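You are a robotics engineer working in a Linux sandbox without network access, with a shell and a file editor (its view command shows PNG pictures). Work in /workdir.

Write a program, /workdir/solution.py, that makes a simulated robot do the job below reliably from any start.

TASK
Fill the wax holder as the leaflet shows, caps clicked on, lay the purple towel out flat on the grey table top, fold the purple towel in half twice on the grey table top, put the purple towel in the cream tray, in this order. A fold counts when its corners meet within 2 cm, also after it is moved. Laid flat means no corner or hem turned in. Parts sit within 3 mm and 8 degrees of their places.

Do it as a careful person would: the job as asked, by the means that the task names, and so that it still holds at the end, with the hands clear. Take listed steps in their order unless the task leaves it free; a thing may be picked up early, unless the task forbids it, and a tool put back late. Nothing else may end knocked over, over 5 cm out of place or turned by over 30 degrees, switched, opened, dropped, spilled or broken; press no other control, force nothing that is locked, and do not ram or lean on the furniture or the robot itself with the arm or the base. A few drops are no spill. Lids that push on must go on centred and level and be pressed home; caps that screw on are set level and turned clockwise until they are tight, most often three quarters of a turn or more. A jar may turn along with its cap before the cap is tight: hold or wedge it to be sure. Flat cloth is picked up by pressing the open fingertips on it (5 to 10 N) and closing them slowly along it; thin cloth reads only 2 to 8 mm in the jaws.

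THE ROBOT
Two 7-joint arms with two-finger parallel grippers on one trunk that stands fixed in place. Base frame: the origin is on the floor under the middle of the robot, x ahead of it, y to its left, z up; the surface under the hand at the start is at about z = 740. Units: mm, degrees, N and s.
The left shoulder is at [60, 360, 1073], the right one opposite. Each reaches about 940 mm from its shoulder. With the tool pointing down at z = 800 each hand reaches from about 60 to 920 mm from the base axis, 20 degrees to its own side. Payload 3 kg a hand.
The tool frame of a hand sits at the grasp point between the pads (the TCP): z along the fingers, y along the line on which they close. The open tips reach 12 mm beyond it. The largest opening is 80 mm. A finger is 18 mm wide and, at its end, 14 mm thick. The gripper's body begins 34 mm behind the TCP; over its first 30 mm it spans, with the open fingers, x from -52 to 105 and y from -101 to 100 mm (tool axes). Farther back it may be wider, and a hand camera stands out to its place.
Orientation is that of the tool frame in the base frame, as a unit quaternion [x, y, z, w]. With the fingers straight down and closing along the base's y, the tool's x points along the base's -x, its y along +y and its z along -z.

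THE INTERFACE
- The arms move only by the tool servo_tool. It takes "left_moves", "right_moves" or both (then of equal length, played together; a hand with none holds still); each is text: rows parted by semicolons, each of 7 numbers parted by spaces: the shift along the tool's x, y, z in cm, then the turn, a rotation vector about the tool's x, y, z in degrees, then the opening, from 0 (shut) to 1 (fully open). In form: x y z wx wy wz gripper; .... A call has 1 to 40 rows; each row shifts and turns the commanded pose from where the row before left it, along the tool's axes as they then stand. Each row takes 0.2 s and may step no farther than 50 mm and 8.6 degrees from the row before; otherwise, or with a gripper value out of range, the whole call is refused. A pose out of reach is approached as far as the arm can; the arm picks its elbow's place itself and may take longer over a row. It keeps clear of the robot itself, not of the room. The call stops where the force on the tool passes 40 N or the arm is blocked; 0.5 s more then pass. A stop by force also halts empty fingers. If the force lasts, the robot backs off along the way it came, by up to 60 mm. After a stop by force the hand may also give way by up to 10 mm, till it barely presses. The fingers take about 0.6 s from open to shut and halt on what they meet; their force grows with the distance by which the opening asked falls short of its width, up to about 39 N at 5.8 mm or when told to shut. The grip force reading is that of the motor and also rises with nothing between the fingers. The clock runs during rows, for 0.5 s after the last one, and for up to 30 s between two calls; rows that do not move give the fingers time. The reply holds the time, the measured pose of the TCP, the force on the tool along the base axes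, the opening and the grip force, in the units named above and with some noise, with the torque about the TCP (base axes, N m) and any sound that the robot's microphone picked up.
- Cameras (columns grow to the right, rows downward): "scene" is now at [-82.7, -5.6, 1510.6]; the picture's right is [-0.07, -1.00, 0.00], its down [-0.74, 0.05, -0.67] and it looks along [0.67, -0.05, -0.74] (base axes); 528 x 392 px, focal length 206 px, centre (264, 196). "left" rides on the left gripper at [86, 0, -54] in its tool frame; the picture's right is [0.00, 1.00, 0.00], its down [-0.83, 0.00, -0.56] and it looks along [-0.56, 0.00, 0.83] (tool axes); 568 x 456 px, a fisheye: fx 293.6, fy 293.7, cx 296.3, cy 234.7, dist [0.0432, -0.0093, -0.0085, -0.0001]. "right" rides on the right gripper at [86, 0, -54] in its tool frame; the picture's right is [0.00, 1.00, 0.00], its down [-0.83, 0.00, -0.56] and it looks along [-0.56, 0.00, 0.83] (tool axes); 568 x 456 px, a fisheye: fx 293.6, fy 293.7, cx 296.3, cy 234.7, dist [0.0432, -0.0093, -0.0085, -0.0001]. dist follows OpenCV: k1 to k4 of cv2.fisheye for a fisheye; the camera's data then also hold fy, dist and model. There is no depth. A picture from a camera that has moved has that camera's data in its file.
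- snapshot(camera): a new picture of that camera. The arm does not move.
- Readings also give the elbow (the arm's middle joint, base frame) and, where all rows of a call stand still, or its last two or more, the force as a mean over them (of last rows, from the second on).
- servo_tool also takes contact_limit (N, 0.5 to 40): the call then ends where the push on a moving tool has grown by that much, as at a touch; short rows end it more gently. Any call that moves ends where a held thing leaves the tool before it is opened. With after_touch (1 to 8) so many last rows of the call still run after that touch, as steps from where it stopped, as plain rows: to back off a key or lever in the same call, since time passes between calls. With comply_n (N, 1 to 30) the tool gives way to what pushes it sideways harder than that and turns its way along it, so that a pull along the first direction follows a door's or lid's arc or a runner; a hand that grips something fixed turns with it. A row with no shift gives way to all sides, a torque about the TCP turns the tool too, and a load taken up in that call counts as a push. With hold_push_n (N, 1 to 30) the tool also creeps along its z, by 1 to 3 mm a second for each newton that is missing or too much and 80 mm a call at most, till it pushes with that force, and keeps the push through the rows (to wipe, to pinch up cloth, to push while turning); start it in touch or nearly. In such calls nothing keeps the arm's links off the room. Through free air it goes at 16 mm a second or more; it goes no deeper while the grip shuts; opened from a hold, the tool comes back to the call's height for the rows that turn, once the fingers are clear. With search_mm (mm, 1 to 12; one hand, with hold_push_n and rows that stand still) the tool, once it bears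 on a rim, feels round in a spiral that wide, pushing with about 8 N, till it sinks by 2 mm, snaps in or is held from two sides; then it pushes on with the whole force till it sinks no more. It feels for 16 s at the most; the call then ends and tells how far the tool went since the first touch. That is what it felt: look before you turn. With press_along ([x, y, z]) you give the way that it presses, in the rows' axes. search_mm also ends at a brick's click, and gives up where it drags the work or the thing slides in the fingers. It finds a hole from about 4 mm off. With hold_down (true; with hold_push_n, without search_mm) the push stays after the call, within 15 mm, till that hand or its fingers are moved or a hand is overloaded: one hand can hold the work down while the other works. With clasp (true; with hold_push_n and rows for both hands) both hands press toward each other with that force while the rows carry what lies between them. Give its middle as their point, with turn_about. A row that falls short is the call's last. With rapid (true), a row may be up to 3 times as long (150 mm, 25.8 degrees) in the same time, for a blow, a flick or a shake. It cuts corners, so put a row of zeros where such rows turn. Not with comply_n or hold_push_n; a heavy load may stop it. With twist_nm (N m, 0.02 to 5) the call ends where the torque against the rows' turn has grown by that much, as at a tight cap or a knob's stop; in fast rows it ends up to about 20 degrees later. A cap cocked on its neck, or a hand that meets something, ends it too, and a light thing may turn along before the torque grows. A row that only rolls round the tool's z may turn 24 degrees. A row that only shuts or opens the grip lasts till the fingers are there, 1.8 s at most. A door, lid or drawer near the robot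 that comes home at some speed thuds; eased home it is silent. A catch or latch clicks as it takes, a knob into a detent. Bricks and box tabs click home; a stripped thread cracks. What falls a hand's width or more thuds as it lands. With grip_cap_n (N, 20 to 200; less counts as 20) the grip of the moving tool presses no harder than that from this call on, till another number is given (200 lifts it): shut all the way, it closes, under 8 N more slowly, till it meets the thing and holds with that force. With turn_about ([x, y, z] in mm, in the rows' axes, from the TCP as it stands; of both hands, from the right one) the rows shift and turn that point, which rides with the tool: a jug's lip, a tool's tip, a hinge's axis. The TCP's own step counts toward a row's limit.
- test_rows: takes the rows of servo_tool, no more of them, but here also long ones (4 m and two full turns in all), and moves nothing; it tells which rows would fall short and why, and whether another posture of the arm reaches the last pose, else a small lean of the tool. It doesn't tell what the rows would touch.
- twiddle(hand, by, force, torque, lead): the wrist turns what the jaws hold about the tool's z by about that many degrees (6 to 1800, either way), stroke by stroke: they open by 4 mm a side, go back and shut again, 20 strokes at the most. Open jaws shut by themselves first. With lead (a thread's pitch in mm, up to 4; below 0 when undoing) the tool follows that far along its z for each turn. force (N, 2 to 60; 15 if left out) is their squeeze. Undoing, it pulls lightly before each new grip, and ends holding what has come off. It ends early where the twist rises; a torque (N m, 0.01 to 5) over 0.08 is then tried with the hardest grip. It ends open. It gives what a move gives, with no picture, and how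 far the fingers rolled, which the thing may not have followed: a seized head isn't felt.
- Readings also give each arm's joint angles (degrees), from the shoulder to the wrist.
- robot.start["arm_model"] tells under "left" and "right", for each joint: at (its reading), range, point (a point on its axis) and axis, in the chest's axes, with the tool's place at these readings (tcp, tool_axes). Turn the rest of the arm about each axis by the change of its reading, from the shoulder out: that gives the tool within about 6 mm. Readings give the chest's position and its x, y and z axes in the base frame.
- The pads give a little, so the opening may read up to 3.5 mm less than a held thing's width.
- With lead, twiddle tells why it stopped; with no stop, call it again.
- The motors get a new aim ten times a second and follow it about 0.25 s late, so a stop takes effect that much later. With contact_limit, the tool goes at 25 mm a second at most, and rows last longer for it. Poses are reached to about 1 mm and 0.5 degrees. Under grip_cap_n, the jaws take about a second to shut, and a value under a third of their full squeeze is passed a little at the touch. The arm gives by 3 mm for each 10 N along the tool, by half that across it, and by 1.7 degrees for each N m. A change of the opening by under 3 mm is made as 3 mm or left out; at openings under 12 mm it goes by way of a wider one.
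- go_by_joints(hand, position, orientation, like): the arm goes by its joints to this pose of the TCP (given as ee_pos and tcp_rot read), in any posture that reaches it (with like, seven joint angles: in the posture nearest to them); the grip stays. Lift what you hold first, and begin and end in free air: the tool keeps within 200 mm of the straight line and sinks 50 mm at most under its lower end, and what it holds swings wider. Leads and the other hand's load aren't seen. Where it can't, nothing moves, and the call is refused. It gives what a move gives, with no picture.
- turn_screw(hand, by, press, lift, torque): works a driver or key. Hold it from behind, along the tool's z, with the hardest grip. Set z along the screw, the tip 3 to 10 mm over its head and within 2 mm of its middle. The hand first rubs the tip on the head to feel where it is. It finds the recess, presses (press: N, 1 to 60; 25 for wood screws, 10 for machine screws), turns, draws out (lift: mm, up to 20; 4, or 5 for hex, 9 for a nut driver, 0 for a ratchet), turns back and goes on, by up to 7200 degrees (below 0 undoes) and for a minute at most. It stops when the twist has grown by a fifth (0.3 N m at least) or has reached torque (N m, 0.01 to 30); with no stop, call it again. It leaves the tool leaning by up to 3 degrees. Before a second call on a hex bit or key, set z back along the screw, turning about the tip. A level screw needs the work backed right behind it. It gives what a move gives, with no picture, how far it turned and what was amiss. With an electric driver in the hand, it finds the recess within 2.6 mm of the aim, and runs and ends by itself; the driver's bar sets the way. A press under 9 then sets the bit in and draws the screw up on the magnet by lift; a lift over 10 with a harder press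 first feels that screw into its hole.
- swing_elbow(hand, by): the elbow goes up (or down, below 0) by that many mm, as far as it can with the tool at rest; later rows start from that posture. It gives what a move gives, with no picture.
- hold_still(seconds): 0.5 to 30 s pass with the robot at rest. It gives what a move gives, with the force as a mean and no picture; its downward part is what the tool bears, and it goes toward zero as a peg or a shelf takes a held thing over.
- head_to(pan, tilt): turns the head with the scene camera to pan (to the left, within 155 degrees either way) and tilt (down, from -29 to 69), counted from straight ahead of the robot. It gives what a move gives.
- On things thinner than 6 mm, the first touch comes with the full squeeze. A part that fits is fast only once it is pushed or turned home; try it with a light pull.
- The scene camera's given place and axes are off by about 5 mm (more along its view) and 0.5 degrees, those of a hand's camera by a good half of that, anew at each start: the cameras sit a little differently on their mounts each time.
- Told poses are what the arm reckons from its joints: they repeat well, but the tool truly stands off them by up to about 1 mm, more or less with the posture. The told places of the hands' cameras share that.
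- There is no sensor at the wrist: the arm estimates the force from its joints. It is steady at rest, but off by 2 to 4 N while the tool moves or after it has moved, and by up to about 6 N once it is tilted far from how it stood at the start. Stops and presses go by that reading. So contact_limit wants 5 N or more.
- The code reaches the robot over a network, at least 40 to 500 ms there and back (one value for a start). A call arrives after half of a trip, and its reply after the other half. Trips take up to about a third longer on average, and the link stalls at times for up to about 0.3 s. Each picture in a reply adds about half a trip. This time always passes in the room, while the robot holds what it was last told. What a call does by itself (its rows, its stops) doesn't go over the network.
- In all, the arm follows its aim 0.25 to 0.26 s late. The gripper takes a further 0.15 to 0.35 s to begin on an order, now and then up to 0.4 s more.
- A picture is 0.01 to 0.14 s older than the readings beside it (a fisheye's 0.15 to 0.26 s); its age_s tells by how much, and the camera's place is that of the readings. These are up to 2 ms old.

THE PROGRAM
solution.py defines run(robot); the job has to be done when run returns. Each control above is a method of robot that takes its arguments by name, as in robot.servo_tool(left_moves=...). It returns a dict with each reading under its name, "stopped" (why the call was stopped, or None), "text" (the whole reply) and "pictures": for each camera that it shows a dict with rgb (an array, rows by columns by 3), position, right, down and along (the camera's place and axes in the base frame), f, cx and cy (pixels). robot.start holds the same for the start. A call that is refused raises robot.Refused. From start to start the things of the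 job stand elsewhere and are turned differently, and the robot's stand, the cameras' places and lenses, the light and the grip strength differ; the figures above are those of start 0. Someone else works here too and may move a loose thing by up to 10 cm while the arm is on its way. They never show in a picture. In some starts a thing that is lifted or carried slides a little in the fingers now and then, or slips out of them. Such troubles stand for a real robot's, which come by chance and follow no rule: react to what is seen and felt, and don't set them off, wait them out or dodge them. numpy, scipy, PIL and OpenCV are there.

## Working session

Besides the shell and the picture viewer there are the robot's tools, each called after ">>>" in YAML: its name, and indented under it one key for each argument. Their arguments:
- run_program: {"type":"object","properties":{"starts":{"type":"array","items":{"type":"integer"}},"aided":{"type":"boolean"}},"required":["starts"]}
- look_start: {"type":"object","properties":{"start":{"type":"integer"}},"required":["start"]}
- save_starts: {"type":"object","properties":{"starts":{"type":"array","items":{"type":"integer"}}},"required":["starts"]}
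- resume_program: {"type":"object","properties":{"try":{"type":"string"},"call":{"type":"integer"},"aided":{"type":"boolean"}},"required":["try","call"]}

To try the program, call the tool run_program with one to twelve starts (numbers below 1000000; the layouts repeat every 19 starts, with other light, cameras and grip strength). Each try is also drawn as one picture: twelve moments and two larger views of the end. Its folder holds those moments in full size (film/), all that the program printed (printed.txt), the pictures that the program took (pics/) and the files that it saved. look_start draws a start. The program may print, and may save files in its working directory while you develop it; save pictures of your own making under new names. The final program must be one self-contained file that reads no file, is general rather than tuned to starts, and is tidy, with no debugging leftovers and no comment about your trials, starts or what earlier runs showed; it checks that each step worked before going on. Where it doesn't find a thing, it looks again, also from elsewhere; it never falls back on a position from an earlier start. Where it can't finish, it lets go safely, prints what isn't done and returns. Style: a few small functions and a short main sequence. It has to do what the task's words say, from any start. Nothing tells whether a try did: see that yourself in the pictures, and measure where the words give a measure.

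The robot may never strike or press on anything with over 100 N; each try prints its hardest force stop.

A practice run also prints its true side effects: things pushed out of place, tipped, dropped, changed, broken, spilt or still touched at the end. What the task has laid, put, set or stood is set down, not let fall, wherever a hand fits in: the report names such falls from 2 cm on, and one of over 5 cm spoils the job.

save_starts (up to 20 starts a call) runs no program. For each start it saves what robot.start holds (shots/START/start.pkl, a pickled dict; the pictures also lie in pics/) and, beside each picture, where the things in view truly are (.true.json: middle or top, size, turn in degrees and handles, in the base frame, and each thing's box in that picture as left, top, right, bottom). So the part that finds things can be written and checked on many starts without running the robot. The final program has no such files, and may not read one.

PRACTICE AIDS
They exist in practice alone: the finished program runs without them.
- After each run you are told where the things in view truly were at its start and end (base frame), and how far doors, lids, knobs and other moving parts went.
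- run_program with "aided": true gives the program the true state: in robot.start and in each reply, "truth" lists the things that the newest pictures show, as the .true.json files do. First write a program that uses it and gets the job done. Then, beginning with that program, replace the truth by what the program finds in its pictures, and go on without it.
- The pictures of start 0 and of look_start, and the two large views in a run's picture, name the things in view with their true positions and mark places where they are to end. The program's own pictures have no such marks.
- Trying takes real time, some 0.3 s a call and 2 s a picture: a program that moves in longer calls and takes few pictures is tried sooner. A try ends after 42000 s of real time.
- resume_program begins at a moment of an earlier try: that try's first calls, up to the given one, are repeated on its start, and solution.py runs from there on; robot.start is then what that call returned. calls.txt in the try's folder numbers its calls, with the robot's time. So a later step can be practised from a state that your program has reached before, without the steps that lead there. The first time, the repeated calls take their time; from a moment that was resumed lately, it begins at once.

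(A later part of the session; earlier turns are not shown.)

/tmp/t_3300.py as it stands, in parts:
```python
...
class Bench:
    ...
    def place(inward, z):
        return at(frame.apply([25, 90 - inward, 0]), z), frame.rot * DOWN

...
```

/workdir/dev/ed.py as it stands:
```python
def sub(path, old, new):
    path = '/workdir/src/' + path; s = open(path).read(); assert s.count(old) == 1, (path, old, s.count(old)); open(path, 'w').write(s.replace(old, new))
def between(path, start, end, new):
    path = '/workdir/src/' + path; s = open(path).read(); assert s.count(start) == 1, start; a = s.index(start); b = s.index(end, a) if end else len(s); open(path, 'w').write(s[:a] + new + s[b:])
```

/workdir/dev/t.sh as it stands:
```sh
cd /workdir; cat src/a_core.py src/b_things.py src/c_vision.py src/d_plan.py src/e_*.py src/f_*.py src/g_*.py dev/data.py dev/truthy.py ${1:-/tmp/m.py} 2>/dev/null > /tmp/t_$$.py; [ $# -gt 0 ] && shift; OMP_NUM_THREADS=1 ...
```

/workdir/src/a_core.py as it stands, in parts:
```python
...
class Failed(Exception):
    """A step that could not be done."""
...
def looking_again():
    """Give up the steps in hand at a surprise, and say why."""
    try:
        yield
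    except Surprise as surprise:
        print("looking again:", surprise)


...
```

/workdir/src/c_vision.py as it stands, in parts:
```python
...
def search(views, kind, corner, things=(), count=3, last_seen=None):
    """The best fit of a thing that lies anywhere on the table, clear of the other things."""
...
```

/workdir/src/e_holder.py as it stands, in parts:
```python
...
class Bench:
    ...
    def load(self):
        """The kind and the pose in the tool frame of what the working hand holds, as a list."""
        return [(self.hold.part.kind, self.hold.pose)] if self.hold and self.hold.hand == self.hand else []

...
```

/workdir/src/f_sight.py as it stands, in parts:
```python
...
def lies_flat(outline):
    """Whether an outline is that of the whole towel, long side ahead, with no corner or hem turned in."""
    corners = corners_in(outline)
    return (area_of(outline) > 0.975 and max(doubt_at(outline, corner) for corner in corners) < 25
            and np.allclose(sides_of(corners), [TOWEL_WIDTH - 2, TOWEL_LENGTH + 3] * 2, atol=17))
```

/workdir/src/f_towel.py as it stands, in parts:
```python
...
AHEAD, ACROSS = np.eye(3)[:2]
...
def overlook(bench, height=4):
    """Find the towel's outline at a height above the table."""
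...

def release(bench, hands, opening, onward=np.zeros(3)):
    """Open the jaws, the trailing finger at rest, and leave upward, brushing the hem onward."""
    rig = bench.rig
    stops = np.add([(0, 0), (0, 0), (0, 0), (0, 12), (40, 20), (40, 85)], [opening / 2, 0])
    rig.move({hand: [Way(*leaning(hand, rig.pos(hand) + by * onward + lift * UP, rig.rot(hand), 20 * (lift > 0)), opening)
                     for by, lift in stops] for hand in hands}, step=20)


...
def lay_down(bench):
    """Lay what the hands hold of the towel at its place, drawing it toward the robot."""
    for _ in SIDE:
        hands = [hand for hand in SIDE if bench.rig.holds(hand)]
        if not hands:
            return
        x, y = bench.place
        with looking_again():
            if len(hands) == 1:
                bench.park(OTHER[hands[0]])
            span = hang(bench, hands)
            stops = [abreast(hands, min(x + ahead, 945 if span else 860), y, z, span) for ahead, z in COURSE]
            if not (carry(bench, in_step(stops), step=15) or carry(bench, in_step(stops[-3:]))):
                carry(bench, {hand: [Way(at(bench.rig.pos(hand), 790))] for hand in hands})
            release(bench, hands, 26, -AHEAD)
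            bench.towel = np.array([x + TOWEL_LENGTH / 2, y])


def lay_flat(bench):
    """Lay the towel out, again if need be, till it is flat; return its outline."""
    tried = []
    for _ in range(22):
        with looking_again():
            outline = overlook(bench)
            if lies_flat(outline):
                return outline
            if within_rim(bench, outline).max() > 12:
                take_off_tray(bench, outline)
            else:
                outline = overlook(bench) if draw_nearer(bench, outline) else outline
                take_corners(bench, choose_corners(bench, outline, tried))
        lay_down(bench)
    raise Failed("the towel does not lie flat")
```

```bash
cd /workdir && cat src/f_sight.py src/f_wfold.py src/g_main.py
```

```text
# ---------------------------------------------------------------- seeing the towel

TOWEL_LENGTH, TOWEL_WIDTH = 409.0, 296.0
Tip = namedtuple("Tip", "doubt index point outward")


def towel_outline(views, middle, height):
    """The towel's outline at a height above the table, counter-clockwise, a point for each millimetre."""
    grid = middle + 1.5 * np.stack(np.mgrid[-260:260, -260:260], -1)
    cloth = np.full(grid.shape[:2], 2.0)
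    for view in views:
        pixels, seen = view.level_plane(grid, height)
        cloth = np.where(seen, np.minimum(cloth, sample(view.likeness("purple"), pixels)), cloth)
    points = largest_patch(ndimage.binary_closing((cloth > 0.5) & (cloth < 2), iterations=2), grid)
    if len(points) < 100:
        raise Surprise("the towel is not in view")
    points = ndimage.gaussian_filter1d(points, 1.2, axis=0, mode="wrap")
    points = points[::int(np.sign(cv2.contourArea(points.astype(np.float32), oriented=True)))]
    run = np.r_[0, np.cumsum(np.linalg.norm(np.diff(points, axis=0), axis=1))]
    return np.stack([np.interp(np.arange(run[-1] + 1), run, column) for column in points.T], 1)


def tip_at(outline, index):
    """Judge a point of an outline as a corner of the towel: two straight hems that meet about square."""
    hems = [np.take(outline, index + way * np.arange(6, 40), 0, mode="wrap") - outline[index] for way in (1, -1)]
    doubt, runs = 0, []
    for hem in hems:
        run = unit(hem[17:].mean(0) - hem[:17].mean(0))
        aside = hem @ [run[1], -run[0]]
        doubt, runs = doubt + 4 * aside.std() + 2 * abs(aside.mean()), runs + [run]
    angle = (heading(runs[1]) - heading(runs[0])) % 360
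    return Tip(doubt + max(0.6 * (angle - 90), 0.2 * (85 - angle), 0), index, outline[index], -unit(runs[0] + runs[1]))


def tips_of(outline):
    """The places where an outline may show a corner of the towel."""
    tips = [tip_at(outline, index) for index in range(len(outline))]
    doubts = np.array([tip.doubt for tip in tips])
    return [tips[i] for i in np.flatnonzero(doubts == ndimage.minimum_filter1d(doubts, 51, mode="wrap")) if doubts[i] < 50]


def bulk_at(views, tip):
    """How much the cloth at a tip stands up from the table, as a fold does and a corner doesn't."""
    inward = [about("z", turn).apply(at(-tip.outward, 0))[:2] for turn in (-20, 0, 20)]
    spots = np.concatenate([tip.point + depth * np.array(inward) for depth in range(8, 33, 6)])
    high, low = ([view.project(np.insert(spots, 2, TABLE + height, axis=1)) for view in views] for height in (35, 5))
    filled = np.min([sample(view.likeness("purple"), pixels) for view, pixels in zip(views, high)], axis=0)
    shades = [np.log(sample(view.soft, pixels).sum(1) + 1) for view, pixels in zip(views, low)]
    return filled.mean() + 1.5 * (shades[0] - shades[-1]).std()


def corners_in(outline):
    """Where the edges of about a rectangle meet: near left, near right, far right, far left.

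    The edges are read a little way from the corners, which may be bent up.
    """
    turn, corners = about("z", wrap(cv2.minAreaRect(outline.astype(np.float32))[2], 90)).as_matrix()[:2, :2], []
    for signs in ([-1, 1], [-1, -1], [1, -1], [1, 1]):
        points = outline @ turn * signs
        tip = points[points.sum(1).argmax()]
        on_edge = (tip - points < 20) & (abs(tip - points - 38) < 14)[:, ::-1]
        corner = [np.median([tip[axis], *points[on_edge[:, axis], axis]]) for axis in (0, 1)]
        corners.append(turn @ np.multiply(corner, signs))
    return np.array(corners)


def sides_of(corners):
    """The lengths of the near, right, far and left sides."""
    return np.linalg.norm(np.roll(corners, -1, 0) - corners, axis=1)


def ahead_of(corners):
    return unit(corners[2:].sum(0) - corners[:2].sum(0))


def doubt_at(outline, point):
    return tip_at(outline, np.linalg.norm(outline - point, axis=1).argmin()).doubt


def area_of(outline):
    """The share of the whole towel that an outline takes in."""
    return cv2.contourArea(outline.astype(np.float32)) / TOWEL_LENGTH / TOWEL_WIDTH


def lies_flat(outline):
    """Whether an outline is that of the whole towel, long side ahead, with no corner or hem turned in."""
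    corners = corners_in(outline)
    return (area_of(outline) > 0.975 and max(doubt_at(outline, corner) for corner in corners) < 25
            and np.allclose(sides_of(corners), [TOWEL_WIDTH - 2, TOWEL_LENGTH + 3] * 2, atol=17))


# ---------------------------------------------------------------- folding

# How to fold: the layers taken, the grip (from the hem, from the sides, opening), the arc, and the size it leaves.
# The hands stop short by what their jaws have gathered, which shows in how much of the whole length is drawn taut.
# The first fold ends a little aside, since in the second the inner layer has the shorter way round.
# The second is gripped well in from the first crease, whose open end could catch on a fingertip.
Fold = namedtuple("Fold", "layers inside insets opening rise end_height whole aside size")
FIRST_FOLD = Fold(1, 15, (30, 30), 50, 105, 778, 431, -13, (298, 207))
SECOND_FOLD = Fold(2, 44, (26, 46), 56, 55, 790, 307, -4, (207, 149))
LAYER, PRESSED_LAYER = 5.0, 3.5
SQUEEZED = (137, 193)  # from a wall to the fingertips that push the folded towel against it


def hem_poses(corners, ahead, offset, insets, z):
    """The poses of both hands at the left and right corner of a hem."""
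    turn = about("z", heading(ahead))
    return {hand: Pose(at(corner, z) + turn.apply([offset[0], offset[1] - side * inset, 0]), turn * facing(-90 * side, 3))
            for (hand, side), corner, inset in zip(SIDE.items(), corners, insets)}


def corners_below(bench, layers):
    """The towel's corners, each as the hand on its side sees it."""
    left, right = (corners_in(towel_outline([bench.rig.look(hand)], bench.towel, layers * LAYER)) for hand in SIDE)
    return np.array([left[0], right[1], right[2], left[3]])


def astride(pin, inward, opening, layers):
    """The way that has the inner fingertip at a place on the folded towel and the outer one on the table beside it."""
    lean = Rotation.from_rotvec(np.arcsin(layers * PRESSED_LAYER / (max(opening, 34) + 14)) * np.cross(inward, UP))
    tip = at(pin.pos, pin.pos[2] + layers * PRESSED_LAYER)
    return Way(tip + lean.apply(12 * UP - max(opening, 16) / 2 * inward), lean * pin.rot, opening)


def scoop(rig, pins, inward, opening, layers):
    """Pin the towel with one finger and gather its edge with the other; tell whether all hands hold all layers."""
    def stances(openings, lift=0):
        return {hand: [astride(pin.raised(lift), inward, one, layers) for one in openings] for hand, pin in pins.items()}

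    if not rig.move(stances([opening], 25)):
        raise Surprise("the towel's edge can't be reached")
    rig.move(stances([opening]), step=5, contact_limit=10)
    rig.stay(pins, rows=4, hold_push_n=9)
    pins = {hand: pins[hand].raised(rig.pos(hand)[2] - way.pos[2]) for hand, (way,) in stances([opening]).items()}
    rig.move(stances([*range(opening - 4, 19, -4), 0]), hold_push_n=9)
    rig.stay(pins, 0)
    return min(map(rig.width, pins)) > 2 + 1.8 * layers


def grip_hem(bench, near, ahead, how, opening):
    """Pinch a single hem or scoop up a double one at its near corners; tell whether both hands hold it."""
    tools = hem_poses(near, ahead, (how.inside, 0), how.insets, PINCH_LEVEL if how.layers == 1 else TABLE)
    if how.layers == 1:
        return pinch(bench, tools, opening)
    if scoop(bench.rig, tools, at(ahead, 0), opening, how.layers):
        return True
    release(bench, SIDE, opening)


def take_hem(bench, outline, how):
    """Take the near hem at both ends, with a close look before each try; return the towel's corners."""
    for opening in how.opening + 4 * np.arange(4):
        corners = corners_in(outline)
        above = hem_poses(corners[:2], ahead_of(corners), (15, 0), how.insets, 880)
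        bench.rig.move({hand: [Way(*tool, opening)] for hand, tool in above.items()})
        near = corners_below(bench, how.layers)[:2]
        if np.allclose(near, corners[:2], atol=15) and grip_hem(bench, near, ahead_of(corners), how, opening):
            return corners
        outline = overlook(bench, how.layers * LAYER)
    raise Surprise("the towel's hem can't be taken")


def swing_over(bench, starts, far_corners, how, arc):
    """Carry the hem along a part of an arc to the far corners, given in shares of its length and its height."""
    ahead = unit(far_corners[0] - far_corners[1])[::-1] * [1, -1]
    short = [0.85 * (how.whole - (corner - starts[hand].pos[:2]) @ ahead) for hand, corner in zip(SIDE, far_corners)]
    ends = hem_poses(far_corners - np.outer(short, ahead), ahead, (0, how.aside), how.insets, how.end_height)
    ways = {hand: [] for hand in SIDE}
    for hand, (share, height) in product(SIDE, arc):
        start, end = starts[hand], ends[hand]
        pos = start.pos + share * (end.pos - start.pos) + height * how.rise * UP
        turn = Rotation.from_rotvec(share * (end.rot * start.rot.inv()).as_rotvec())
        ways[hand].append(Way(*leaning(hand, pos, turn * start.rot)))
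    if not carry(bench, ways, step=20):
        raise Surprise("the hem can't be carried over")


def lay_hem(rig, onward):
    """Set the hem down and slowly open the jaws, the trailing finger at rest on the towel, for it to fall flat."""
    rig.move({hand: [Way(rig.pos(hand) - 16 * UP)] for hand in SIDE}, step=6)
    stops = [(min(by, 30), 0) for by in range(0, 37, 2)] + [(30, 90)]
    rig.move({hand: [Way(rig.pos(hand) + at(by * onward, lift), opening=rig.width(hand) + 9 + 2 * by) for by, lift in stops]
              for hand in SIDE}, step=15)


def is_folded(outline, how):
    """Whether an outline has the size that a true fold leaves, and is about as full."""
    sides = np.sort(sides_of(corners_in(outline)))
    return area_of(outline) > 0.46 / how.layers and np.allclose(sides, sorted(how.size * 2), atol=14)


def fold(bench, outline, how):
    """Fold the near hem onto the far one; return the new outline."""
    rig, corners = bench.rig, take_hem(bench, outline, how)
    ahead, (far, y) = ahead_of(corners), corners[2:].mean(0)
    back = max(30, far - min(745, far_limit(bench, y) + 35)) * ahead
    starts = hem_poses([rig.pos(hand)[:2] - back for hand in SIDE], ahead, (0, 0), (0, 0), 776)
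    carry(bench, {hand: [Way(*leaning(hand, *start))] for hand, start in starts.items()})
    starts = {hand: Pose(rig.pos(hand), start.rot) for hand, start in starts.items()}
    expected = corners - back
    swing_over(bench, starts, expected[:1:-1], how, [(0.15, 0.55), (0.35, 1), (0.62, 0.85)])
    seen = corners_below(bench, how.layers)
    if not np.allclose(seen[2:], expected[2:], atol=35):
        raise Surprise("the towel's far hem has moved")
    swing_over(bench, starts, seen[:1:-1], how, [(0.88, 0.12), (1, 0)])
    lay_hem(rig, ahead)
    bench.towel = seen[2:].mean(0) - ahead * how.size[1] / 2
    outline = overlook(bench, 2 * how.layers * LAYER)
    overshoot = max((corners_in(outline)[2:] - seen[2:]) @ ahead)
    if not is_folded(outline, how) or overshoot > 11 * how.layers:
        raise Surprise("the fold's corners don't meet")
    return outline


def spin(bench, outline):
    """Press on the folded towel with the open right hand and turn it, its open edge to the left; return its outline.

    A last pull toward the crease draws out the ripples.
    """
    corners, (x, y) = corners_in(outline), bench.place
    start = Pose(at(corners.mean(0), PINCH_LEVEL + 7), facing(heading(ahead_of(corners))))
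    right, left = lane_of(bench)
    roomy = np.array([x + 170, max(y, right + 187)])
    bench.towel = np.array([max(roomy[0], min(590, far_limit(bench, y) - 135)), min(roomy[1] - 35, left - 215)])
    bench.use("right")
    slide(bench, {"right": start}, {"right": [Way(roomy, start.rot), Way(roomy, facing(108)), Way(bench.towel, facing(95))]})
    bench.park("right")
    outline = overlook(bench, 2 * LAYER)
    if not np.allclose(sides_of(corners_in(outline)), FIRST_FOLD.size[::-1] * 2, atol=25):
        raise Surprise("the folded towel did not turn")
    return outline


def see_stack(bench):
    """Look down on the twice folded towel; return its outline."""
    view = bench.look_from(leaning("right", at(bench.towel, 960), facing(90, -20)))
    outline = towel_outline([view], bench.towel, 4 * LAYER)
    bench.towel = outline.mean(0)
    return outline


def square_up(bench, outline, axis, wall):
    """Push the towel by its fold against a wall of the tray, which evens up the layers; return its outline."""
    rig, frame, toward, points = bench.rig, tray_frame(bench), np.eye(2)[axis], from_tray(bench, outline)
    start = np.where(toward, points.min(0) - 14, points.mean(0) + 8)
    rot = leaning("right", frame.apply(at(start, 20)), frame.rot * facing(180 - 90 * axis), 30).rot
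    tips = (frame.rot.inv() * rot).apply(corners_of(fingers(0)[:1]))
    low, inside = 3 + TRAY_FLOOR * (wall > 0) - tips[:, 2].min(), 4 - wall - tips[:, axis].min()
    start[axis] = max(start[axis], inside) if wall > 0 else start[axis]
    end = np.where(toward, wall - SQUEEZED[axis], start)

    def ways(*stops):
        return {"right": [Way(frame.apply(at(*stop)), rot, 80 - 20 * axis) for stop in stops]}

    if rig.move(ways((start, 110), (start, 50))):
        rig.move(ways((start, low)), step=5, contact_limit=6)
        if rig.pos("right")[2] < TABLE + low + 12:
            rig.move(ways((end, low)), step=5, contact_limit=10)
            rig.move(ways((end - 25 * toward, low + 1)), step=8)
    rig.move({"right": [Way(at(rig.pos("right"), 850))]}, step=15)
    return see_stack(bench)


def turn_to_tray(bench, outline):
    """Slide the twice folded towel beside the tray, its open side toward it; return its outline."""
    corners, frame = corners_in(outline), tray_frame(bench)
    start = Pose(at(corners.mean(0), PINCH_LEVEL + 14), facing(heading(ahead_of(corners)) + 90))
    beside = frame.apply([-TRAY_HALF[0] - 140, 0, 0])
    clear = np.array([beside[0], max(beside[1], start.pos[1])])
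    slide(bench, {"right": start}, {"right": [Way(clear, start.rot), Way(beside, frame.rot * facing(90))]})
    bench.towel = beside[:2]
    return see_stack(bench)


def draw_flat(bench):
    """Open the right hand with its outer finger at rest, so that the inner one draws the gathered edge flat."""
    rig = bench.rig
    rig.stay(["right"], rows=4, hold_push_n=5)
    ways = [Way(rig.tool("right").apply([0, by, 0]), opening=min(80, 20 + 2 * by)) for by in range(2, 37, 2)]
    rig.move({"right": ways}, hold_push_n=5)
    rig.move({"right": [Way(rig.pos("right") + 90 * UP)]}, step=15)


def gather(bench, outline):
    """Take the folded towel by its hems with the right hand; tell whether all layers are held."""
    rig, corners = bench.rig, corners_in(outline)
    turn = about("z", heading(ahead_of(corners)))
    rig.move({"right": [Way(at(corners[2], 895) + turn.apply([-36, 48, 0]), turn * facing(90), 80)]})
    corner = corners_in(towel_outline([rig.look("right")], bench.towel, 3 * LAYER))[2]
    if not np.allclose(corner, corners[2], atol=15):
        return False
    if scoop(rig, {"right": Pose(at(corner, TABLE) + turn.apply([-76, 48, 0]), turn * facing(90))}, -turn.apply(AHEAD), 80, 4):
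        return True
    rig.move({"right": [Way(rig.pos("right") + 8 * UP, turn * facing(90))]})
    draw_flat(bench)


def lay_in_tray(bench):
    """Lift the gathered towel and trail it into the tray."""
    frame, start = tray_frame(bench), bench.rig.pos("right")
    lift = [Way(at(start - inward * AHEAD, z)) for inward, z in ((5, 805), (60, 905), (120, 990))]
    lay = [Way(*leaning("right", at(frame.apply([40, 105 - inward, 0]), z), frame.rot * facing(180)))
           for inward, z in ((170, 990), (170, 905), (110, 850), (50, 805), (0, 776))]
    carry(bench, {"right": lift + lay}, turn=6)
    draw_flat(bench)
    bench.towel = bench.tray.pos[:2]


def put_in_tray(bench, outline):
    find_tray(bench)
    outline = square_up(bench, turn_to_tray(bench, outline), 0, -TRAY_HALF[0])
    for _ in range(3):
        if gather(bench, outline):
            lay_in_tray(bench)
        outline = see_stack(bench)
        if not is_folded(outline, SECOND_FOLD):
            raise Surprise("the towel has come unfolded")
        if within_rim(bench, outline).min() > -3:
            for axis in (1, 0):
                outline = square_up(bench, outline, axis, TRAY_HALF[axis] - 3)
            return
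    raise Surprise("the towel is not in the tray")


def put_towel_away(bench):
    bench.towel = bench.cloth[:, :2].mean(0)
    bench.cloth = bench.cloth[:0]
    bench.place = towel_place(bench)
    for _ in range(5):
        with looking_again():
            outline = fold(bench, lay_flat(bench), FIRST_FOLD)
            outline = fold(bench, spin(bench, outline), SECOND_FOLD)
            return put_in_tray(bench, outline)
        lay_down(bench)
    raise Failed("the towel is not folded and in the tray")


# ---------------------------------------------------------------- the job

def leave(bench):
    """Put down what is still held and take both hands clear."""
    with looking_again():
        if bench.hold:
            bench.use(bench.hold.hand)
            for spot in free_spots(bench, bench.hold.part, bench.hand)[:1]:
                set_on_table(bench, Pose(at(spot, TABLE), bench.tool().rot))
        lay_down(bench)
        for hand in SIDE:
            bench.park(hand)


def run(robot):
    bench = Bench(Rig(robot))
    to_do = ["fill the wax holder", "lay out and fold the towel and put it in the tray"]
    try:
        survey(bench, calibrate=True)
        calibrate_right(bench)
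        find_tray(bench)
        fill_holder(bench)
        del to_do[0]
        put_towel_away(bench)
        print("done")
    except (Failed, Surprise) as trouble:
        print("%s; not done: %s" % (trouble, "; ".join(to_do)))
    leave(bench)
```

```bash
cd /workdir && cat dev/pk.py; python3 dev/pk.py 111_start350 4 8 10; python3 - <<'E'
import pickle
for n in (4,6,7,8,9,10,11,12):
    d=pickle.load(open('runs/111_start350/d%03d.pkl'%n,'rb'))
    print(n, type(d), (d.keys() if isinstance(d,dict) else len(d)))
E
```

```text
import sys, glob
from PIL import Image
ims = []
for a in sys.argv[1:]:
    if '_' in a: fs = [f for f in sorted(glob.glob('/workdir/runs/' + a + '/pics/*.png'), key=lambda f: int(f.split('/')[-1].split('_')[0])) if 'scene' not in f and '/000_' not in f]; continue
    ims.append(Image.open(fs[int(a) - 1]).resize((426, 342)))
n = min(3, len(ims)); W = Image.new('RGB', (426 * n, 342 * ((len(ims) + 2) // 3)))
for i, m in enumerate(ims): W.paste(m, (426 * (i % 3), 342 * (i // 3)))
W.save('/workdir/dev/a.png')
4 <class 'tuple'> 7
6 <class 'tuple'> 7
7 <class 'tuple'> 7
8 <class 'tuple'> 7
9 <class 'tuple'> 7
10 <class 'tuple'> 7
11 <class 'tuple'> 7
12 <class 'tuple'> 7
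```

View /workdir/dev/a.png

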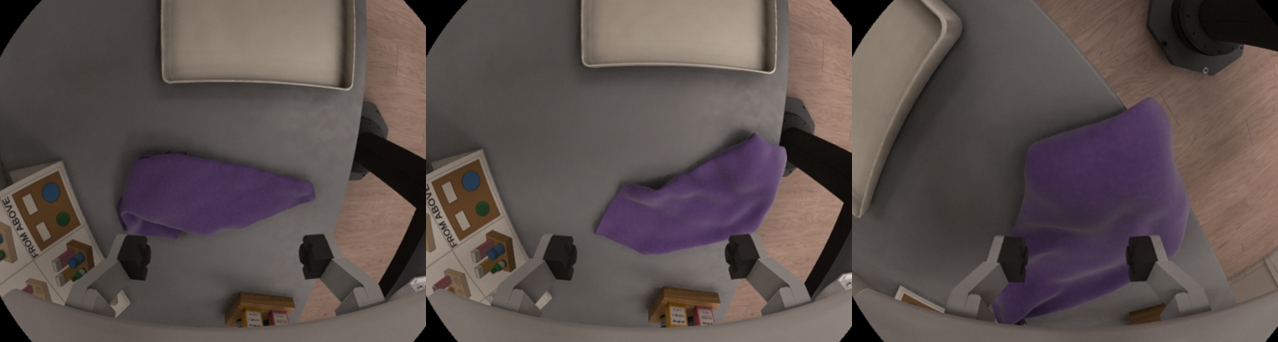

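```bash
cd /workdir && cat dev/tw.py | head -120; python3 - <<'E'
import pickle, numpy as np
for n in (6,9,10,11):
    d=pickle.load(open('runs/111_start350/d%03d.pkl'%n,'rb'))
    print(n, [type(x).__name__ for x in d])
    for x in d:
        if isinstance(x,list):
            for t in x:
                if isinstance(t,dict) and 'towel' in str(t.get('name')): print(t)
E
ls runs/111_start350/film; cat dev/sheet.py
```

```text
def own(rig=None):
    t = [t for t in SPY[0].truth if 'towel' in t['name']]
    return (np.array(t[0]['own_corners']), t[0].get('lies_open')) if t else (None, None)
def ri(a): return str(np.round(np.asarray(a, float)).astype(int).tolist()).replace(' ', '')
_ov = overlook
def overlook(bench, height=4):
    o = _ov(bench, height); c = corners_in(o); t, op = own()
    s = 'OVER d%03d seen %s sides %s area %.3f' % (SPY[0].k, ri(c), ri(sides_of(c)), cv2.contourArea(o.astype(np.float32)) / 409 / 296)
    if t is not None: s += ' own %s open %s' % (ri(t), op)
    if t is not None: s += ' gaps %s' % ri([np.linalg.norm((t[i] - t[j])[:2]) for i in range(4) for j in range(i)])
    LOG(s)
    if LOUD: print(s)
    return o
_hp = hem_poses
def hem_poses(corners, *a):
    t, op = own(); s = '  hem %s own %s' % (ri(corners), None if t is None else ri(t)); LOG(s); return _hp(corners, *a)
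trace('choose_corners', lambda a, r: [(h, '%.0f' % t.doubt, ri(t.point), ri(heading(t.outward)), m) for h, t, m in r])
trace('lies_flat', lambda a, r: r)
for n in ('pinch', 'hang', 'take_corners', 'towel_place', 'draw_nearer'): trace(n, lambda a, r: r)
def resumed(robot, folder=None):
    import glob
    folder = folder or sorted(glob.glob('../*_start%d/state.pkl' % start_no()))[0].split('/')[1]
    SPY.append(Spy(robot)); rig = Rig(SPY[0]); bench = Bench(rig)
    st = pickle.load(open('../%s/state.pkl' % folder, 'rb'))
    P = lambda p: None if p is None else Pose(p[0], Rotation.from_quat(p[1]))
    bench.corner = np.array([st[0], 600.]) if np.ndim(st[0]) == 0 else st[0]
    bench.holder, bench.leaflet, bench.tray = map(P, st[1:4]); rig.mount.update(st[4])
    for p in bench.parts: p.placed = p.snapped = True
    bench.towel = np.array([bench.corner[0] + 190, bench.tray.pos[1] + 340])
    bench.place = towel_place(bench)
    return bench

_rel = release
def release(bench, hands, *a):
    if PICS:
        for h in hands: bench.rig.look(h)
    rig = bench.rig; LOG('REL d%03d %s' % (SPY[0].k, [(ri(rig.pos(h)), rig.width(h)) for h in hands]))
    _rel(bench, hands, *a)
PICS = False

LOUD = False
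_carry = carry
def carry(bench, ways, **k):
    r = _carry(bench, ways, **k)
    if PICS == 2:
        for h in ways: bench.rig.look(h)
    return r
6 ['str', 'dict', 'list', 'ndarray', 'ndarray', 'float', 'ndarray']
{'name': 'purple towel', 'centre': [770.0, -73.0, 764.0], 'corners': [[903.0, -80.0, 747.0], [893.0, -5.0, 756.0], [572.0, -24.0, 743.0], [581.0, -75.0, 754.0]], 'top_z': 818.0, 'own_corners': [[802.0, -163.0, 743.0], [801.0, -15.0, 743.0], [572.0, -24.0, 743.0], [717.0, -86.0, 743.0]], 'lies_open': 0.33}
9 ['str', 'dict', 'list', 'ndarray', 'ndarray', 'float', 'ndarray']
{'name': 'purple towel', 'centre': [598.0, -56.0, 752.0], 'corners': [[816.0, 20.0, 751.0], [721.0, 72.0, 749.0], [486.0, -12.0, 744.0], [475.0, -148.0, 740.0]], 'top_z': 779.0, 'own_corners': [[816.0, 20.0, 751.0], [606.0, -54.0, 743.0], [519.0, -56.0, 746.0], [576.0, -87.0, 745.0]], 'lies_open': 0.45}
10 ['str', 'dict', 'list', 'ndarray', 'ndarray', 'float', 'ndarray']
{'name': 'purple towel', 'centre': [603.0, -59.0, 756.0], 'corners': [[778.0, -46.0, 776.0], [710.0, 49.0, 746.0], [486.0, -25.0, 744.0], [553.0, -177.0, 764.0]], 'top_z': 810.0, 'own_corners': [[781.0, 13.0, 804.0], [608.0, -55.0, 743.0], [519.0, -56.0, 745.0], [577.0, -87.0, 747.0]], 'lies_open': 0.41}
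11 ['str', 'dict', 'list', 'ndarray', 'ndarray', 'float', 'ndarray']
{'name': 'purple towel', 'centre': [482.0, -74.0, 15.0], 'corners': [[525.0, 115.0, 5.0], [477.0, 112.0, 3.0], [321.0, -155.0, 5.0], [533.0, -211.0, 22.0]], 'top_z': 52.0, 'own_corners': [[321.0, -155.0, 5.0], [533.0, -211.0, 22.0], [558.0, -141.0, 3.0], [477.0, 112.0, 3.0]], 'lies_open': 0.42}
00_0s.png
01_58s.png
02_94s.png
03_160s.png
04_226s.png
05_353s.png
06_485s.png
07_712s.png
08_836s.png
09_1038s.png
10_1217s.png
11_1437s.png
import sys, glob, json
from PIL import Image, ImageDraw
d=sys.argv[1]; a,b=int(sys.argv[2]),int(sys.argv[3]); W=int(sys.argv[4]) if len(sys.argv)>4 else 284
fs=[f for f in sorted(glob.glob('/workdir/runs/%s/pics/*.png'%d), key=lambda f:int(f.split('/')[-1].split('_')[0])) if a<=int(f.split('/')[-1].split('_')[0])<=b]
H=W*456//568; n=max(1,1704//W)
S=Image.new('RGB',(W*min(n,len(fs)),H*((len(fs)+n-1)//n)))
for i,f in enumerate(fs):
    im=Image.open(f).convert('RGB').resize((W,H)); j=json.load(open(f[:-4]+'.json'))
    ImageDraw.Draw(im).text((2,2),f.split('/')[-1][:-4]+' '+str([round(v) for v in j['position']]),fill=(255,255,0))
    S.paste(im,(W*(i%n),H*(i//n)))
S.save('/workdir/dev/a.png'); print(len(fs))
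```

```bash
cd /workdir && cat dev/lg.sh; python3 - <<'E'
import glob,re,collections
rows=[]
for f in sorted(glob.glob('runs/*/log.txt')):
    n=int(f.split('/')[1][:3])
    if n<70: continue
    L=open(f).read().split('\n')
    for i,l in enumerate(L):
        if '# hang' in l and 'RAISED' not in l:
            rel=next((x for x in L[i:i+8] if 'REL' in x),None)
            ov=next((x for x in L[i:i+40] if 'lies_flat' in x),None)
            ar=next((x for x in L[i:i+40] if 'OVER' in x),None)
            if rel:
                w=[float(v) for v in re.findall(r"', ([\d.]+)\)",rel)]
                a=re.search(r'area ([\d.]+)',ar or '')
                rows.append((max(w),len(w),ov and ov.split()[-1],a and float(a[1]),f.split('/')[1]))
print(len(rows))
import numpy as np
for lo,hi in ((0,4.5),(4.5,5.5),(5.5,6.5),(6.5,7.5),(7.5,9),(9,30)):
    for k in (1,2):
        r=[x for x in rows if lo<=x[0]<hi and x[1]==k]
        print(lo,hi,k,len(r),'flat',sum(x[2]=='True' for x in r),'area',np.round(np.median([x[3] or 0 for x in r]),2) if r else None)
print([x for x in rows if x[0]>=7.5])
E
```

```text
# usage: lg.sh run from to
awk -v a=$2 -v b=$3 '/^[0-9]+ /{n=$1} n>=a && n<=b' /workdir/runs/$1/log.txt | grep -v "snapshot\|hold_still\|^  hem\|# look" | sed 's/ j\[[^]]*\]//g; s/servo_tool //; s/: the force on the tool changed.*//; s/\.[0-9]//g' | cut -c1-${W:-170}
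190
0 4.5 1 15 flat 0 area 0.38
0 4.5 2 47 flat 22 area 0.99
4.5 5.5 1 6 flat 0 area 0.41
4.5 5.5 2 34 flat 11 area 0.84
5.5 6.5 1 1 flat 0 area 0.37
5.5 6.5 2 23 flat 3 area 0.49
6.5 7.5 1 4 flat 0 area 0.36
6.5 7.5 2 32 flat 2 area 0.63
7.5 9 1 0 flat 0 area None
7.5 9 2 13 flat 0 area 0.51
9 30 1 2 flat 0 area 0.26
9 30 2 13 flat 1 area 0.4
[(8.9, 2, 'False', 0.282, '074_start209'), (12.9, 2, 'False', 0.508, '074_start216'), (9.0, 2, 'False', 0.375, '074_start221'), (9.4, 2, 'False', 0.778, '080_start229'), (7.7, 2, 'False', 0.798, '080_start229'), (9.0, 2, 'False', 0.216, '083_start253'), (9.5, 2, 'False', 0.3, '083_start253'), (10.9, 2, 'False', 0.447, '083_start253'), (9.5, 2, 'False', 0.281, '083_start253'), (18.5, 2, 'False', 0.461, '083_start253'), (8.2, 2, 'False', 0.43, '083_start257'), (9.7, 1, 'False', 0.251, '083_start257'), (8.8, 2, 'False', 0.221, '083_start257'), (7.6, 2, 'False', 0.26, '083_start257'), (8.4, 2, 'False', 0.784, '083_start257'), (13.3, 2, 'False', 0.29, '097_start230'), (9.5, 2, 'True', 0.991, '097_start230'), (7.5, 2, 'False', 0.98, '097_start249'), (7.8, 2, 'False', 0.555, '097_start258'), (8.4, 2, 'False', 0.946, '104_start338'), (8.3, 2, 'False', 0.788, '105_start329'), (13.1, 2, 'False', 0.4, '105_start329'), (7.5, 2, 'False', 0.48, '110_start353'), (7.8, 2, 'False', 0.261, '110_start353'), (9.9, 1, 'False', 0.269, '110_start353'), (9.1, 2, 'False', 0.468, '110_start360'), (7.7, 2, 'False', 0.509, '110_start360'), (10.8, 2, None, None, '111_start350')]
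```

```bash
cd /workdir && cat src/a_core.py; sed -n 1,175p src/e_holder.py
```

```text
"""Fill the wax holder, then lay the towel flat, fold it twice and put it in the tray.

Lengths are in mm and angles in degrees, in the robot's base frame.
"""
from collections import namedtuple
from contextlib import contextmanager
from functools import lru_cache
from itertools import product

import cv2
import numpy as np
from scipy import ndimage
from scipy.spatial import cKDTree
from scipy.spatial.transform import Rotation

TABLE = 740.0
TABLE_SIZE = np.array([730.0, 1380.0])
ABOVE_PARTS = 884.0
HIGH = 1060.0  # the fingers clear all that stands on the table
UP = np.array([0.0, 0.0, 1.0])
DOWN = Rotation.from_quat([0, 1, 0, 0])
SIDE = {"left": 1, "right": -1}
OTHER = {"left": "right", "right": "left"}
SHOULDER = {hand: np.array([60.0, 360.0 * side, 1073.0]) for hand, side in SIDE.items()}
PLAIN_POSTURE = [0, 0, 0, 130, 0, 55, 0]
WRIST_RADIUS = 78.0
LEAST_REACH = 222.0  # from the shoulder to the wrist, with the elbow all but fully bent


class Failed(Exception):
    """A step that could not be done."""


class Surprise(Exception):
    """Something is not as it was last seen; a fresh look may put it right."""


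@contextmanager
def looking_again():
    """Give up the steps in hand at a surprise, and say why."""
    try:
        yield
    except Surprise as surprise:
        print("looking again:", surprise)


# ---------------------------------------------------------------- geometry

def about(axis, angle):
    return Rotation.from_euler(axis, angle, degrees=True)


def facing(yaw=0.0, tilt=0.0, roll=0.0):
    """Fingers down and turned by yaw; tilt swings them away from the camera, roll to the tool's y."""
    return about("z", yaw) * DOWN * about("y", -tilt) * about("x", -roll)


def unit(v):
    return np.asarray(v, float) / (np.linalg.norm(v) + 1e-12)


def at(xy, z):
    return np.array([xy[0], xy[1], z], float)


def heading(v):
    return np.degrees(np.arctan2(v[1], v[0]))


def wrap(angle, period=360.0):
    return (angle + period / 2) % period - period / 2


class Pose(namedtuple("Pose", "pos rot")):
    """A frame: where its origin is and how it is turned."""

    def __mul__(self, other):
        return Pose(self.apply(other.pos), self.rot * other.rot)

    def apply(self, points):
        return self.pos + np.asarray(points, float) @ self.rot.as_matrix().T

    def inv(self):
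        return Pose(-self.rot.inv().apply(self.pos), self.rot.inv())

    def raised(self, by):
        return Pose(self.pos + by * UP, self.rot)

    def near(self, other, distance, angle):
        return (np.linalg.norm(self.pos - other.pos) < distance
                and np.degrees((self.rot.inv() * other.rot).magnitude()) < angle)

    def tilt(self):
        return np.degrees(np.arccos(np.clip(self.rot.apply(UP)[2], -1, 1)))


def standing(x, y, yaw=0.0, z=TABLE):
    return Pose(np.array([x, y, z], float), about("z", yaw))


def lying(pose):
    return bool(45 < pose.tilt() < 135)


def nudge(change):
    """The frame for a shift in mm and a turn in degrees."""
    return Pose(np.array(change[:3], float), Rotation.from_rotvec(change[3:], degrees=True))


def lean_and_yaw(hand, pos, rot):
    """Split an orientation into a lean and the yaw that lies within the wrist's range."""
    axis = rot.apply(UP)
    lean = np.cross(-UP, axis)
    lean *= np.arctan2(np.linalg.norm(lean), -axis[2]) / (np.linalg.norm(lean) + 1e-12)
    yaw = heading((Rotation.from_rotvec(-lean) * rot).apply([-1, 0, 0]))
    middle = heading(pos - SHOULDER[hand]) - 45 * SIDE[hand]
    return lean, middle + wrap(yaw - middle)


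# ---------------------------------------------------------------- arms

Way = namedtuple("Way", "pos rot opening", defaults=(None, None, None))


def wrist_of(hand, tool):
    """Where the wrist is for a pose of the tool, counted from the shoulder."""
    axis, offset = tool.rot.apply(UP), tool.pos - SHOULDER[hand]
    return offset - 207 * axis - 88 * unit(np.cross(axis, np.cross(UP, offset)))


def uncramped(hand, way):
    """A way, shifted away from the shoulder if the elbow can't bend enough for it."""
    wrist = wrist_of(hand, way)
    short = np.sqrt(max(0, LEAST_REACH ** 2 - wrist[2] ** 2)) - np.linalg.norm(wrist[:2])
    return way._replace(pos=way.pos + max(0, short) * unit(at(wrist, 0)))


def path(hand, start, ways, step, turn, least_rows=1):
    """Poses, one for each row, that lead from the start through the ways."""
    poses = [start]
    for way in ways:
        last = poses[-1]
        way = Way(*(old if new is None else new for old, new in zip(last, way)))
        lean, yaw = lean_and_yaw(hand, last.pos, last.rot)
        to_lean, to_yaw = lean_and_yaw(hand, way.pos, way.rot)
        angle = abs(to_yaw - yaw) + np.degrees(np.linalg.norm(to_lean - lean))
        rows = int(np.ceil(max(np.linalg.norm(way.pos - last.pos) / step, angle / turn, least_rows)))
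        for s in np.arange(1, rows + 1) / rows:
            rot = Rotation.from_rotvec(lean + s * (to_lean - lean)) * facing(yaw + s * (to_yaw - yaw))
            poses.append(Way(last.pos + s * (way.pos - last.pos), rot, way.opening))
    return poses[1:]


class Rig:
    """The robot, with its latest readings and the corrections for its hand cameras."""

    def __init__(self, robot):
        self.robot = robot
        self.now = robot.start
        self.opening = {hand: self.width(hand) for hand in SIDE}
        self.mount = {hand: np.zeros(6) for hand in SIDE}

    def pos(self, hand):
        return np.array(self.now[hand + "_ee_pos"], float)

    def rot(self, hand):
        return Rotation.from_quat(self.now[hand + "_tcp_rot"])

    def width(self, hand):
        return self.now[hand + "_grip_width"]

    def holds(self, hand):
        """Whether the jaws were told to shut and have something between them."""
        return self.opening[hand] == 0 and 0.8 < self.width(hand) < 50

    def tool(self, hand):
        return Pose(self.pos(hand), self.rot(hand))

    def heard(self, sound):
        return any(line.startswith("heard") and sound in line for line in self.now["text"].splitlines())

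    def wait(self, seconds):
        self.now = self.robot.hold_still(seconds=seconds)

    def look(self, hand):
        self.wait(0.5)
        picture = self.robot.snapshot(camera=hand)["pictures"][hand]
        return View(picture, self.tool(hand), self.width(hand), self.mount[hand])

    def paths(self, ways, step, turn):
        """For each hand the poses that lead through its ways; the hands arrive at each way together."""
        poses = {hand: [Way(*self.tool(hand), self.opening[hand])] for hand in ways}
        for stops in zip(*ways.values()):
            rows = max(len(path(hand, poses[hand][-1], [stop], step, turn)) for hand, stop in zip(ways, stops))
            for hand, stop in zip(ways, stops):
                poses[hand] += path(hand, poses[hand][-1], [stop], step, turn, rows)
        return {hand: [uncramped(hand, pose) for pose in poses[hand][1:]] for hand in ways}

    def rows(self, hand, poses):
        pos, rot, rows = self.pos(hand), self.rot(hand), []
        for pose in poses:
            shift = rot.inv().apply(pose.pos - pos) / 10
            turn = (rot.inv() * pose.rot).as_rotvec(degrees=True)
            rows.append(" ".join("%.4f" % v for v in (*shift, *turn, np.clip(pose.opening / 80, 0, 1))))
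            pos, rot = pose.pos, pose.rot
        return "; ".join(rows)

    def move(self, ways, step=34, turn=8, **limits):
        """Play the ways of one or both hands; tell whether all of them were reached."""
        goals = self.paths(ways, step, turn)
        for first in range(0, max(map(len, goals.values())), 40):
            part = {hand: poses[first:first + 40] for hand, poses in goals.items()}
            self.now = self.robot.servo_tool(
                **{hand + "_moves": self.rows(hand, part[hand]) for hand in part}, **limits)
            self.opening.update({hand: part[hand][-1].opening for hand in part})
            if self.now["stopped"] or not all(self.tool(hand).near(part[hand][-1], 8, 4) for hand in part):
                return False
        return True

    def stay(self, hands, opening=None, rows=1, **limits):
        """Rows that stand still, to work the jaws or to press."""
        for hand in hands:
            self.opening[hand] = self.opening[hand] if opening is None else opening
        self.now = self.robot.servo_tool(**{
            hand + "_moves": "; ".join(["0 0 0 0 0 0 %.4f" % min(self.opening[hand] / 80, 1)] * rows)
            for hand in hands}, **limits)
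        return not self.now["stopped"]

    def can(self, hand, ways):
        """Whether the arm could follow the ways from its present posture."""
        rows = self.rows(hand, self.paths({hand: ways}, 400, 90)[hand])
        try:
            return "fall short" not in self.robot.test_rows(**{hand + "_moves": rows})["text"]
        except self.robot.Refused:
            return False

    def wound(self, hand, allowed=30):
        """Whether the elbow has wandered far from its plain posture, or the wrist has turned over."""
        joints = self.now[hand + "_joint angles"]
        return abs(joints[2]) > allowed or abs(joints[4]) > 100

    def unwind(self, hand):
        try:
            self.now = self.robot.go_by_joints(hand=hand, position=self.pos(hand).tolist(), like=PLAIN_POSTURE,
                                               orientation=self.rot(hand).as_quat().tolist())
        except self.robot.Refused:
            pass


# ---------------------------------------------------------------- the table

# Where the hands look over the table from: x, y, yaw and tilt.
STATIONS = [(540, 330, 0, -15), (720, 380, 0, -10), (680, 200, -90, -15), (700, 300, -170, -20),
            (560, 520, -90, -15), (500, 120, -30, -15), (640, -20, -30, -10), (800, 150, -20, 0)]
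PARKED = {hand: np.array([480, 520 * side, HIGH]) for hand, side in SIDE.items()}
Hold = namedtuple("Hold", "hand part pose width unfit first_seen")


class Part:
    def __init__(self, kind, seat):
        self.kind, self.seat = kind, standing(seat[0], seat[1], 0, seat[2])
        self.pose, self.placed, self.snapped, self.tried = None, False, not kind.hollow, []


class Bench:
    """What is known of the things on the table, and the one hand that works among them at a time."""

    def __init__(self, rig):
        self.rig, self.hand = rig, "right"
        self.parts = [Part(*step) for step in STEPS]
        self.corner = self.holder = self.leaflet = self.tray = self.hold = self.towel = self.place = None
        self.cloth, self.views = np.zeros((0, 3)), []

    def tool(self):
        return self.rig.tool(self.hand)

    def load(self):
        """The kind and the pose in the tool frame of what the working hand holds, as a list."""
        return [(self.hold.part.kind, self.hold.pose)] if self.hold and self.hold.hand == self.hand else []

    def things(self, without=()):
        found = [(HOLDER, self.holder), (LEAFLET, self.leaflet), (TRAY, self.tray)]
        for part in self.parts:
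            pose = self.holder * part.seat if part.placed else part.pose
            found.append((part.kind, None if part in without else pose))
        return [(kind, pose) for kind, pose in found if pose is not None and kind not in without]

    def in_view(self, without=()):
        """The things that may hide something in a picture, the held part too."""
        return self.things(without) + [(kind, self.tool() * pose) for kind, pose in self.load()]

    def space(self, without=(), hand=None):
        points = [pose.apply(kind.skin) for kind, pose in self.things(without)]
        return Space(hand or self.hand, np.concatenate([self.cloth, *points]))

    def filled_holder(self):
        return Kind("holder", HOLDER.solids + [solid.shifted(part.seat.pos) for part in self.parts if part.placed
                                               for solid in part.kind.solids])

    def base_of(self, part):
        """The part that a cap goes on."""
        return next((other for other in self.parts[:self.parts.index(part)]
                     if np.allclose(other.seat.pos[:2], part.seat.pos[:2])), None)

    def route_to(self, end, opening=None):
        ways = self.space().route(self.tool(), end, *[pose.apply(kind.skin) for kind, pose in self.load()])
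        return [ways[0], ways[1]._replace(opening=opening), *ways[2:]]

    def move(self, ways, **limits):
        arrived = self.rig.move({self.hand: ways}, **limits)
        if self.load() and self.rig.width(self.hand) < self.hold.width - 10:
            self.hold = None
            self.rig.wait(3)
            raise Surprise("the part slipped out")
        return arrived

    def follow(self, ways, **limits):
        if not self.move(ways, **limits):
            raise Surprise("the hand did not arrive")

    def rise(self):
        self.move([Way(self.tool().pos + 30 * UP)], step=8)
        self.move([Way(at(self.tool().pos, max(self.tool().pos[2], ABOVE_PARTS + 25)))])

    def draw_back(self):
        """Draw the hand out a little from under or over the other arm."""
        (pos, rot), space = self.tool(), self.space()
        poses = [Pose(pos + shift, rot) for shift in product((-60, 0, 60), np.array([0, 40, 90]) * SIDE[self.hand], (-30, 10, 120))]
        options = ranked((space.cost(pose, 80) + np.linalg.norm(pose.pos - SHOULDER[self.hand]), [Way(*pose)]) for pose in poses)
        for _, ways in options:
            if self.rig.can(self.hand, ways):
                return self.move(ways)

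    def park(self, hand):
        """Take a hand to its side, keeping low on the way so as to pass under the other arm."""
        self.hand = hand
        for _ in range(4):
            ways = self.route_to(Pose(at(PARKED[hand], ABOVE_PARTS + 25), facing()))
            if self.move([*ways[:-1], Way(PARKED[hand])]) or "other arm" not in self.rig.now["text"]:
                break
            self.draw_back()
        if not self.load():
            self.rig.unwind(hand)

    def use(self, hand):
        """Give the table to one hand; the other waits at its side."""
        if np.linalg.norm(self.rig.pos(OTHER[hand]) - PARKED[OTHER[hand]]) > 30:
            self.park(OTHER[hand])
        self.hand = hand
        if self.rig.wound(hand) and not self.load():
            self.park(hand)

    def look_from(self, tool):
        """A picture from a pose, or from above it where there is no room."""
        self.move(self.route_to(tool, None if self.load() else 80)[:None if self.space().cost(tool, 80) < 25 else -1])
        return self.rig.look(self.hand)

    def views_from(self, stations, height=HIGH):
        return [self.look_from(Pose(at(place, height), facing(yaw, tilt))) for *place, yaw, tilt in stations]


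def calibrated(views, holder, things=(), slack=ON_TABLE):
    """Learn how a camera sits on its hand from its views of the holder; return the holder's pose."""
    for _ in range(3):
        holder, score, _ = fit(views, HOLDER, holder, things, slack, calibrate=True)
    if score > 0.5:
        return holder
    views[0].mount[:] = 0


def calibrate_right(bench):
    for height in (950, 1000, HIGH):
        bench.use("right")
        out = (bench.holder.pos - SHOULDER["right"]) * [1, 1, 0]
        short = max(150, np.linalg.norm(out) - 700)
        x, y, _ = bench.holder.pos - short * unit(out)
        tilt = heading([height - 720, short + 86]) - 48
        views = bench.views_from([(x, y, heading(out) + turn, tilt) for turn in (-55, 0, 55)], height)
        if calibrated(views, bench.holder, bench.things([HOLDER]), np.zeros(6)):
            return
        survey(bench)
    raise Failed("the right hand's camera does not show the holder")


def find_tray(bench):
    """Find the tray by its tint and its light rim."""
    bench.use("right")
    x, views = max(bench.corner[0] + 230, 440), []
    for y in (-380, -260, -500):
        views += bench.views_from([(x, y, 0, -25), (x - 40, y + 50, 90, -25)])
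        cream = evidence(views, "cream", 4) * (room_on_table(bench.corner, bench.things([TRAY])) > 24)
        outline = largest_patch((cream > 0.5) & (GRID[..., 0] < x + 300), GRID)
        middle, sides, yaw = cv2.minAreaRect(outline.astype(np.float32))
        found = fit(views, TRAY, standing(*middle, wrap(yaw + 90 * (sides[0] < sides[1]), 180)))
        if np.allclose(sorted(sides), [245, 285], atol=40) and found.score > 0.2:
            bench.tray = found.pose
            return
    raise Failed("the tray can't be found")


def holder_views(bench, height):
    x, y = max(bench.holder.pos[0], 420), bench.holder.pos[1]
    bench.use("left")
    return bench.views_from([(x, y, -120, -10), (x, y, -10, -10)], height)


def survey(bench, thorough=False, calibrate=False):
    """Find the holder and all things round it afresh, from more places if one of them is missing."""
    bench.use("left")
    for stations in (STATIONS[:4], STATIONS, STATIONS[3:])[thorough:]:
        views = bench.views_from(stations) + (holder_views(bench, 980) if thorough else [])
        missing = find_fixtures(bench, views)
        if calibrate and not missing:
            bench.holder = calibrated(views + holder_views(bench, ABOVE_PARTS + 15), bench.holder)
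        missing = missing or ("holder" if bench.holder is None else find_parts(bench, views))
        if not missing:
            return
    raise Failed("the %s can't be found" % missing)


def find_fixtures(bench, views):
    """Find the table's edge, the towel, the leaflet and the holder; name what is missing."""
```

```bash
cd /workdir && cp -r src bak/src_111 && PYTHONPATH=dev python3 - <<'E'
from ed import *
sub('f_towel.py', '''    """Lay what the hands hold of the towel at its place, drawing it toward the robot."""
''', '''    """Lay what the hands hold of the towel at its place, drawing it toward the robot.

    Held by one hand or by a thick bunch, it may fall any way, so it is kept farther from the table's edge.
    """
''')
sub('f_towel.py', '''        x, y = bench.place
        with looking_again():
''', '''        (x, y), thickness = bench.place, max(map(bench.rig.width, hands))
        if len(hands) == 1 or thickness > 7.5:
            x = max(x, bench.corner[0] + 80)
        with looking_again():
''')
sub('f_towel.py', "release(bench, hands, 26, -AHEAD)", "release(bench, hands, np.clip(5 * thickness, 26, 80), -AHEAD)")
sub('f_towel.py', '''def release(bench, hands, opening''', '''def find_towel(bench):
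    """The towel's outline, looked for where it was last seen and then along the table."""
    for spot in [bench.towel, *([bench.place[0] + 200, y] for y in (bench.place[1], -330, 250))]:
        bench.towel = np.array(spot)
        with looking_again():
            return overlook(bench)
    raise Failed("the towel can't be found")


def release(bench, hands, opening''')
sub('f_towel.py', '''            outline = overlook(bench)
            if lies_flat(outline):''', '''            outline = find_towel(bench)
            if lies_flat(outline):''')
E
sh dev/t.sh dev/dry.py 2>&1 | tail -5; sh dev/b.sh dev/tw.py dev/fl.py dev/x5.py; cat dev/x5.py; python3 -c "print([(s,s%19) for s in range(361,400)])"
```

```text
dry ok 106
dry ok 107
def dump(bench, name='state.pkl'):
    tp = lambda p: None if p is None else (p.pos, p.rot.as_quat())
    pickle.dump((bench.corner, tp(bench.holder), tp(bench.leaflet), tp(bench.tray), bench.rig.mount, SPY[0].n, SPY[0].k, bench.cloth), open(name, 'wb'))
def stage(name):
    f = globals()[name]
    def g(bench, *a):
        r = f(bench, *a); s = '== %s ok call %d t%.0f' % (name, SPY[0].n, bench.rig.now['time']); print(s); LOG(s); dump(bench); return r
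    globals()[name] = g
for n in ('fill_holder', 'lay_flat', 'spin'): stage(n)
_run = run
def run(robot):
    SPY.append(Spy(robot)); _run(SPY[0])
    t, op = own()
    if t is not None: print('END own', ri(t), 'gaps', ri([np.linalg.norm((t[i] - t[j])[:2]) for i in range(4) for j in range(i)]))
[(361, 0), (362, 1), (363, 2), (364, 3), (365, 4), (366, 5), (367, 6), (368, 7), (369, 8), (370, 9), (371, 10), (372, 11), (373, 12), (374, 13), (375, 14), (376, 15), (377, 16), (378, 17), (379, 18), (380, 0), (381, 1), (382, 2), (383, 3), (384, 4), (385, 5), (386, 6), (387, 7), (388, 8), (389, 9), (390, 10), (391, 11), (392, 12), (393, 13), (394, 14), (395, 15), (396, 16), (397, 17), (398, 18), (399, 0)]
```

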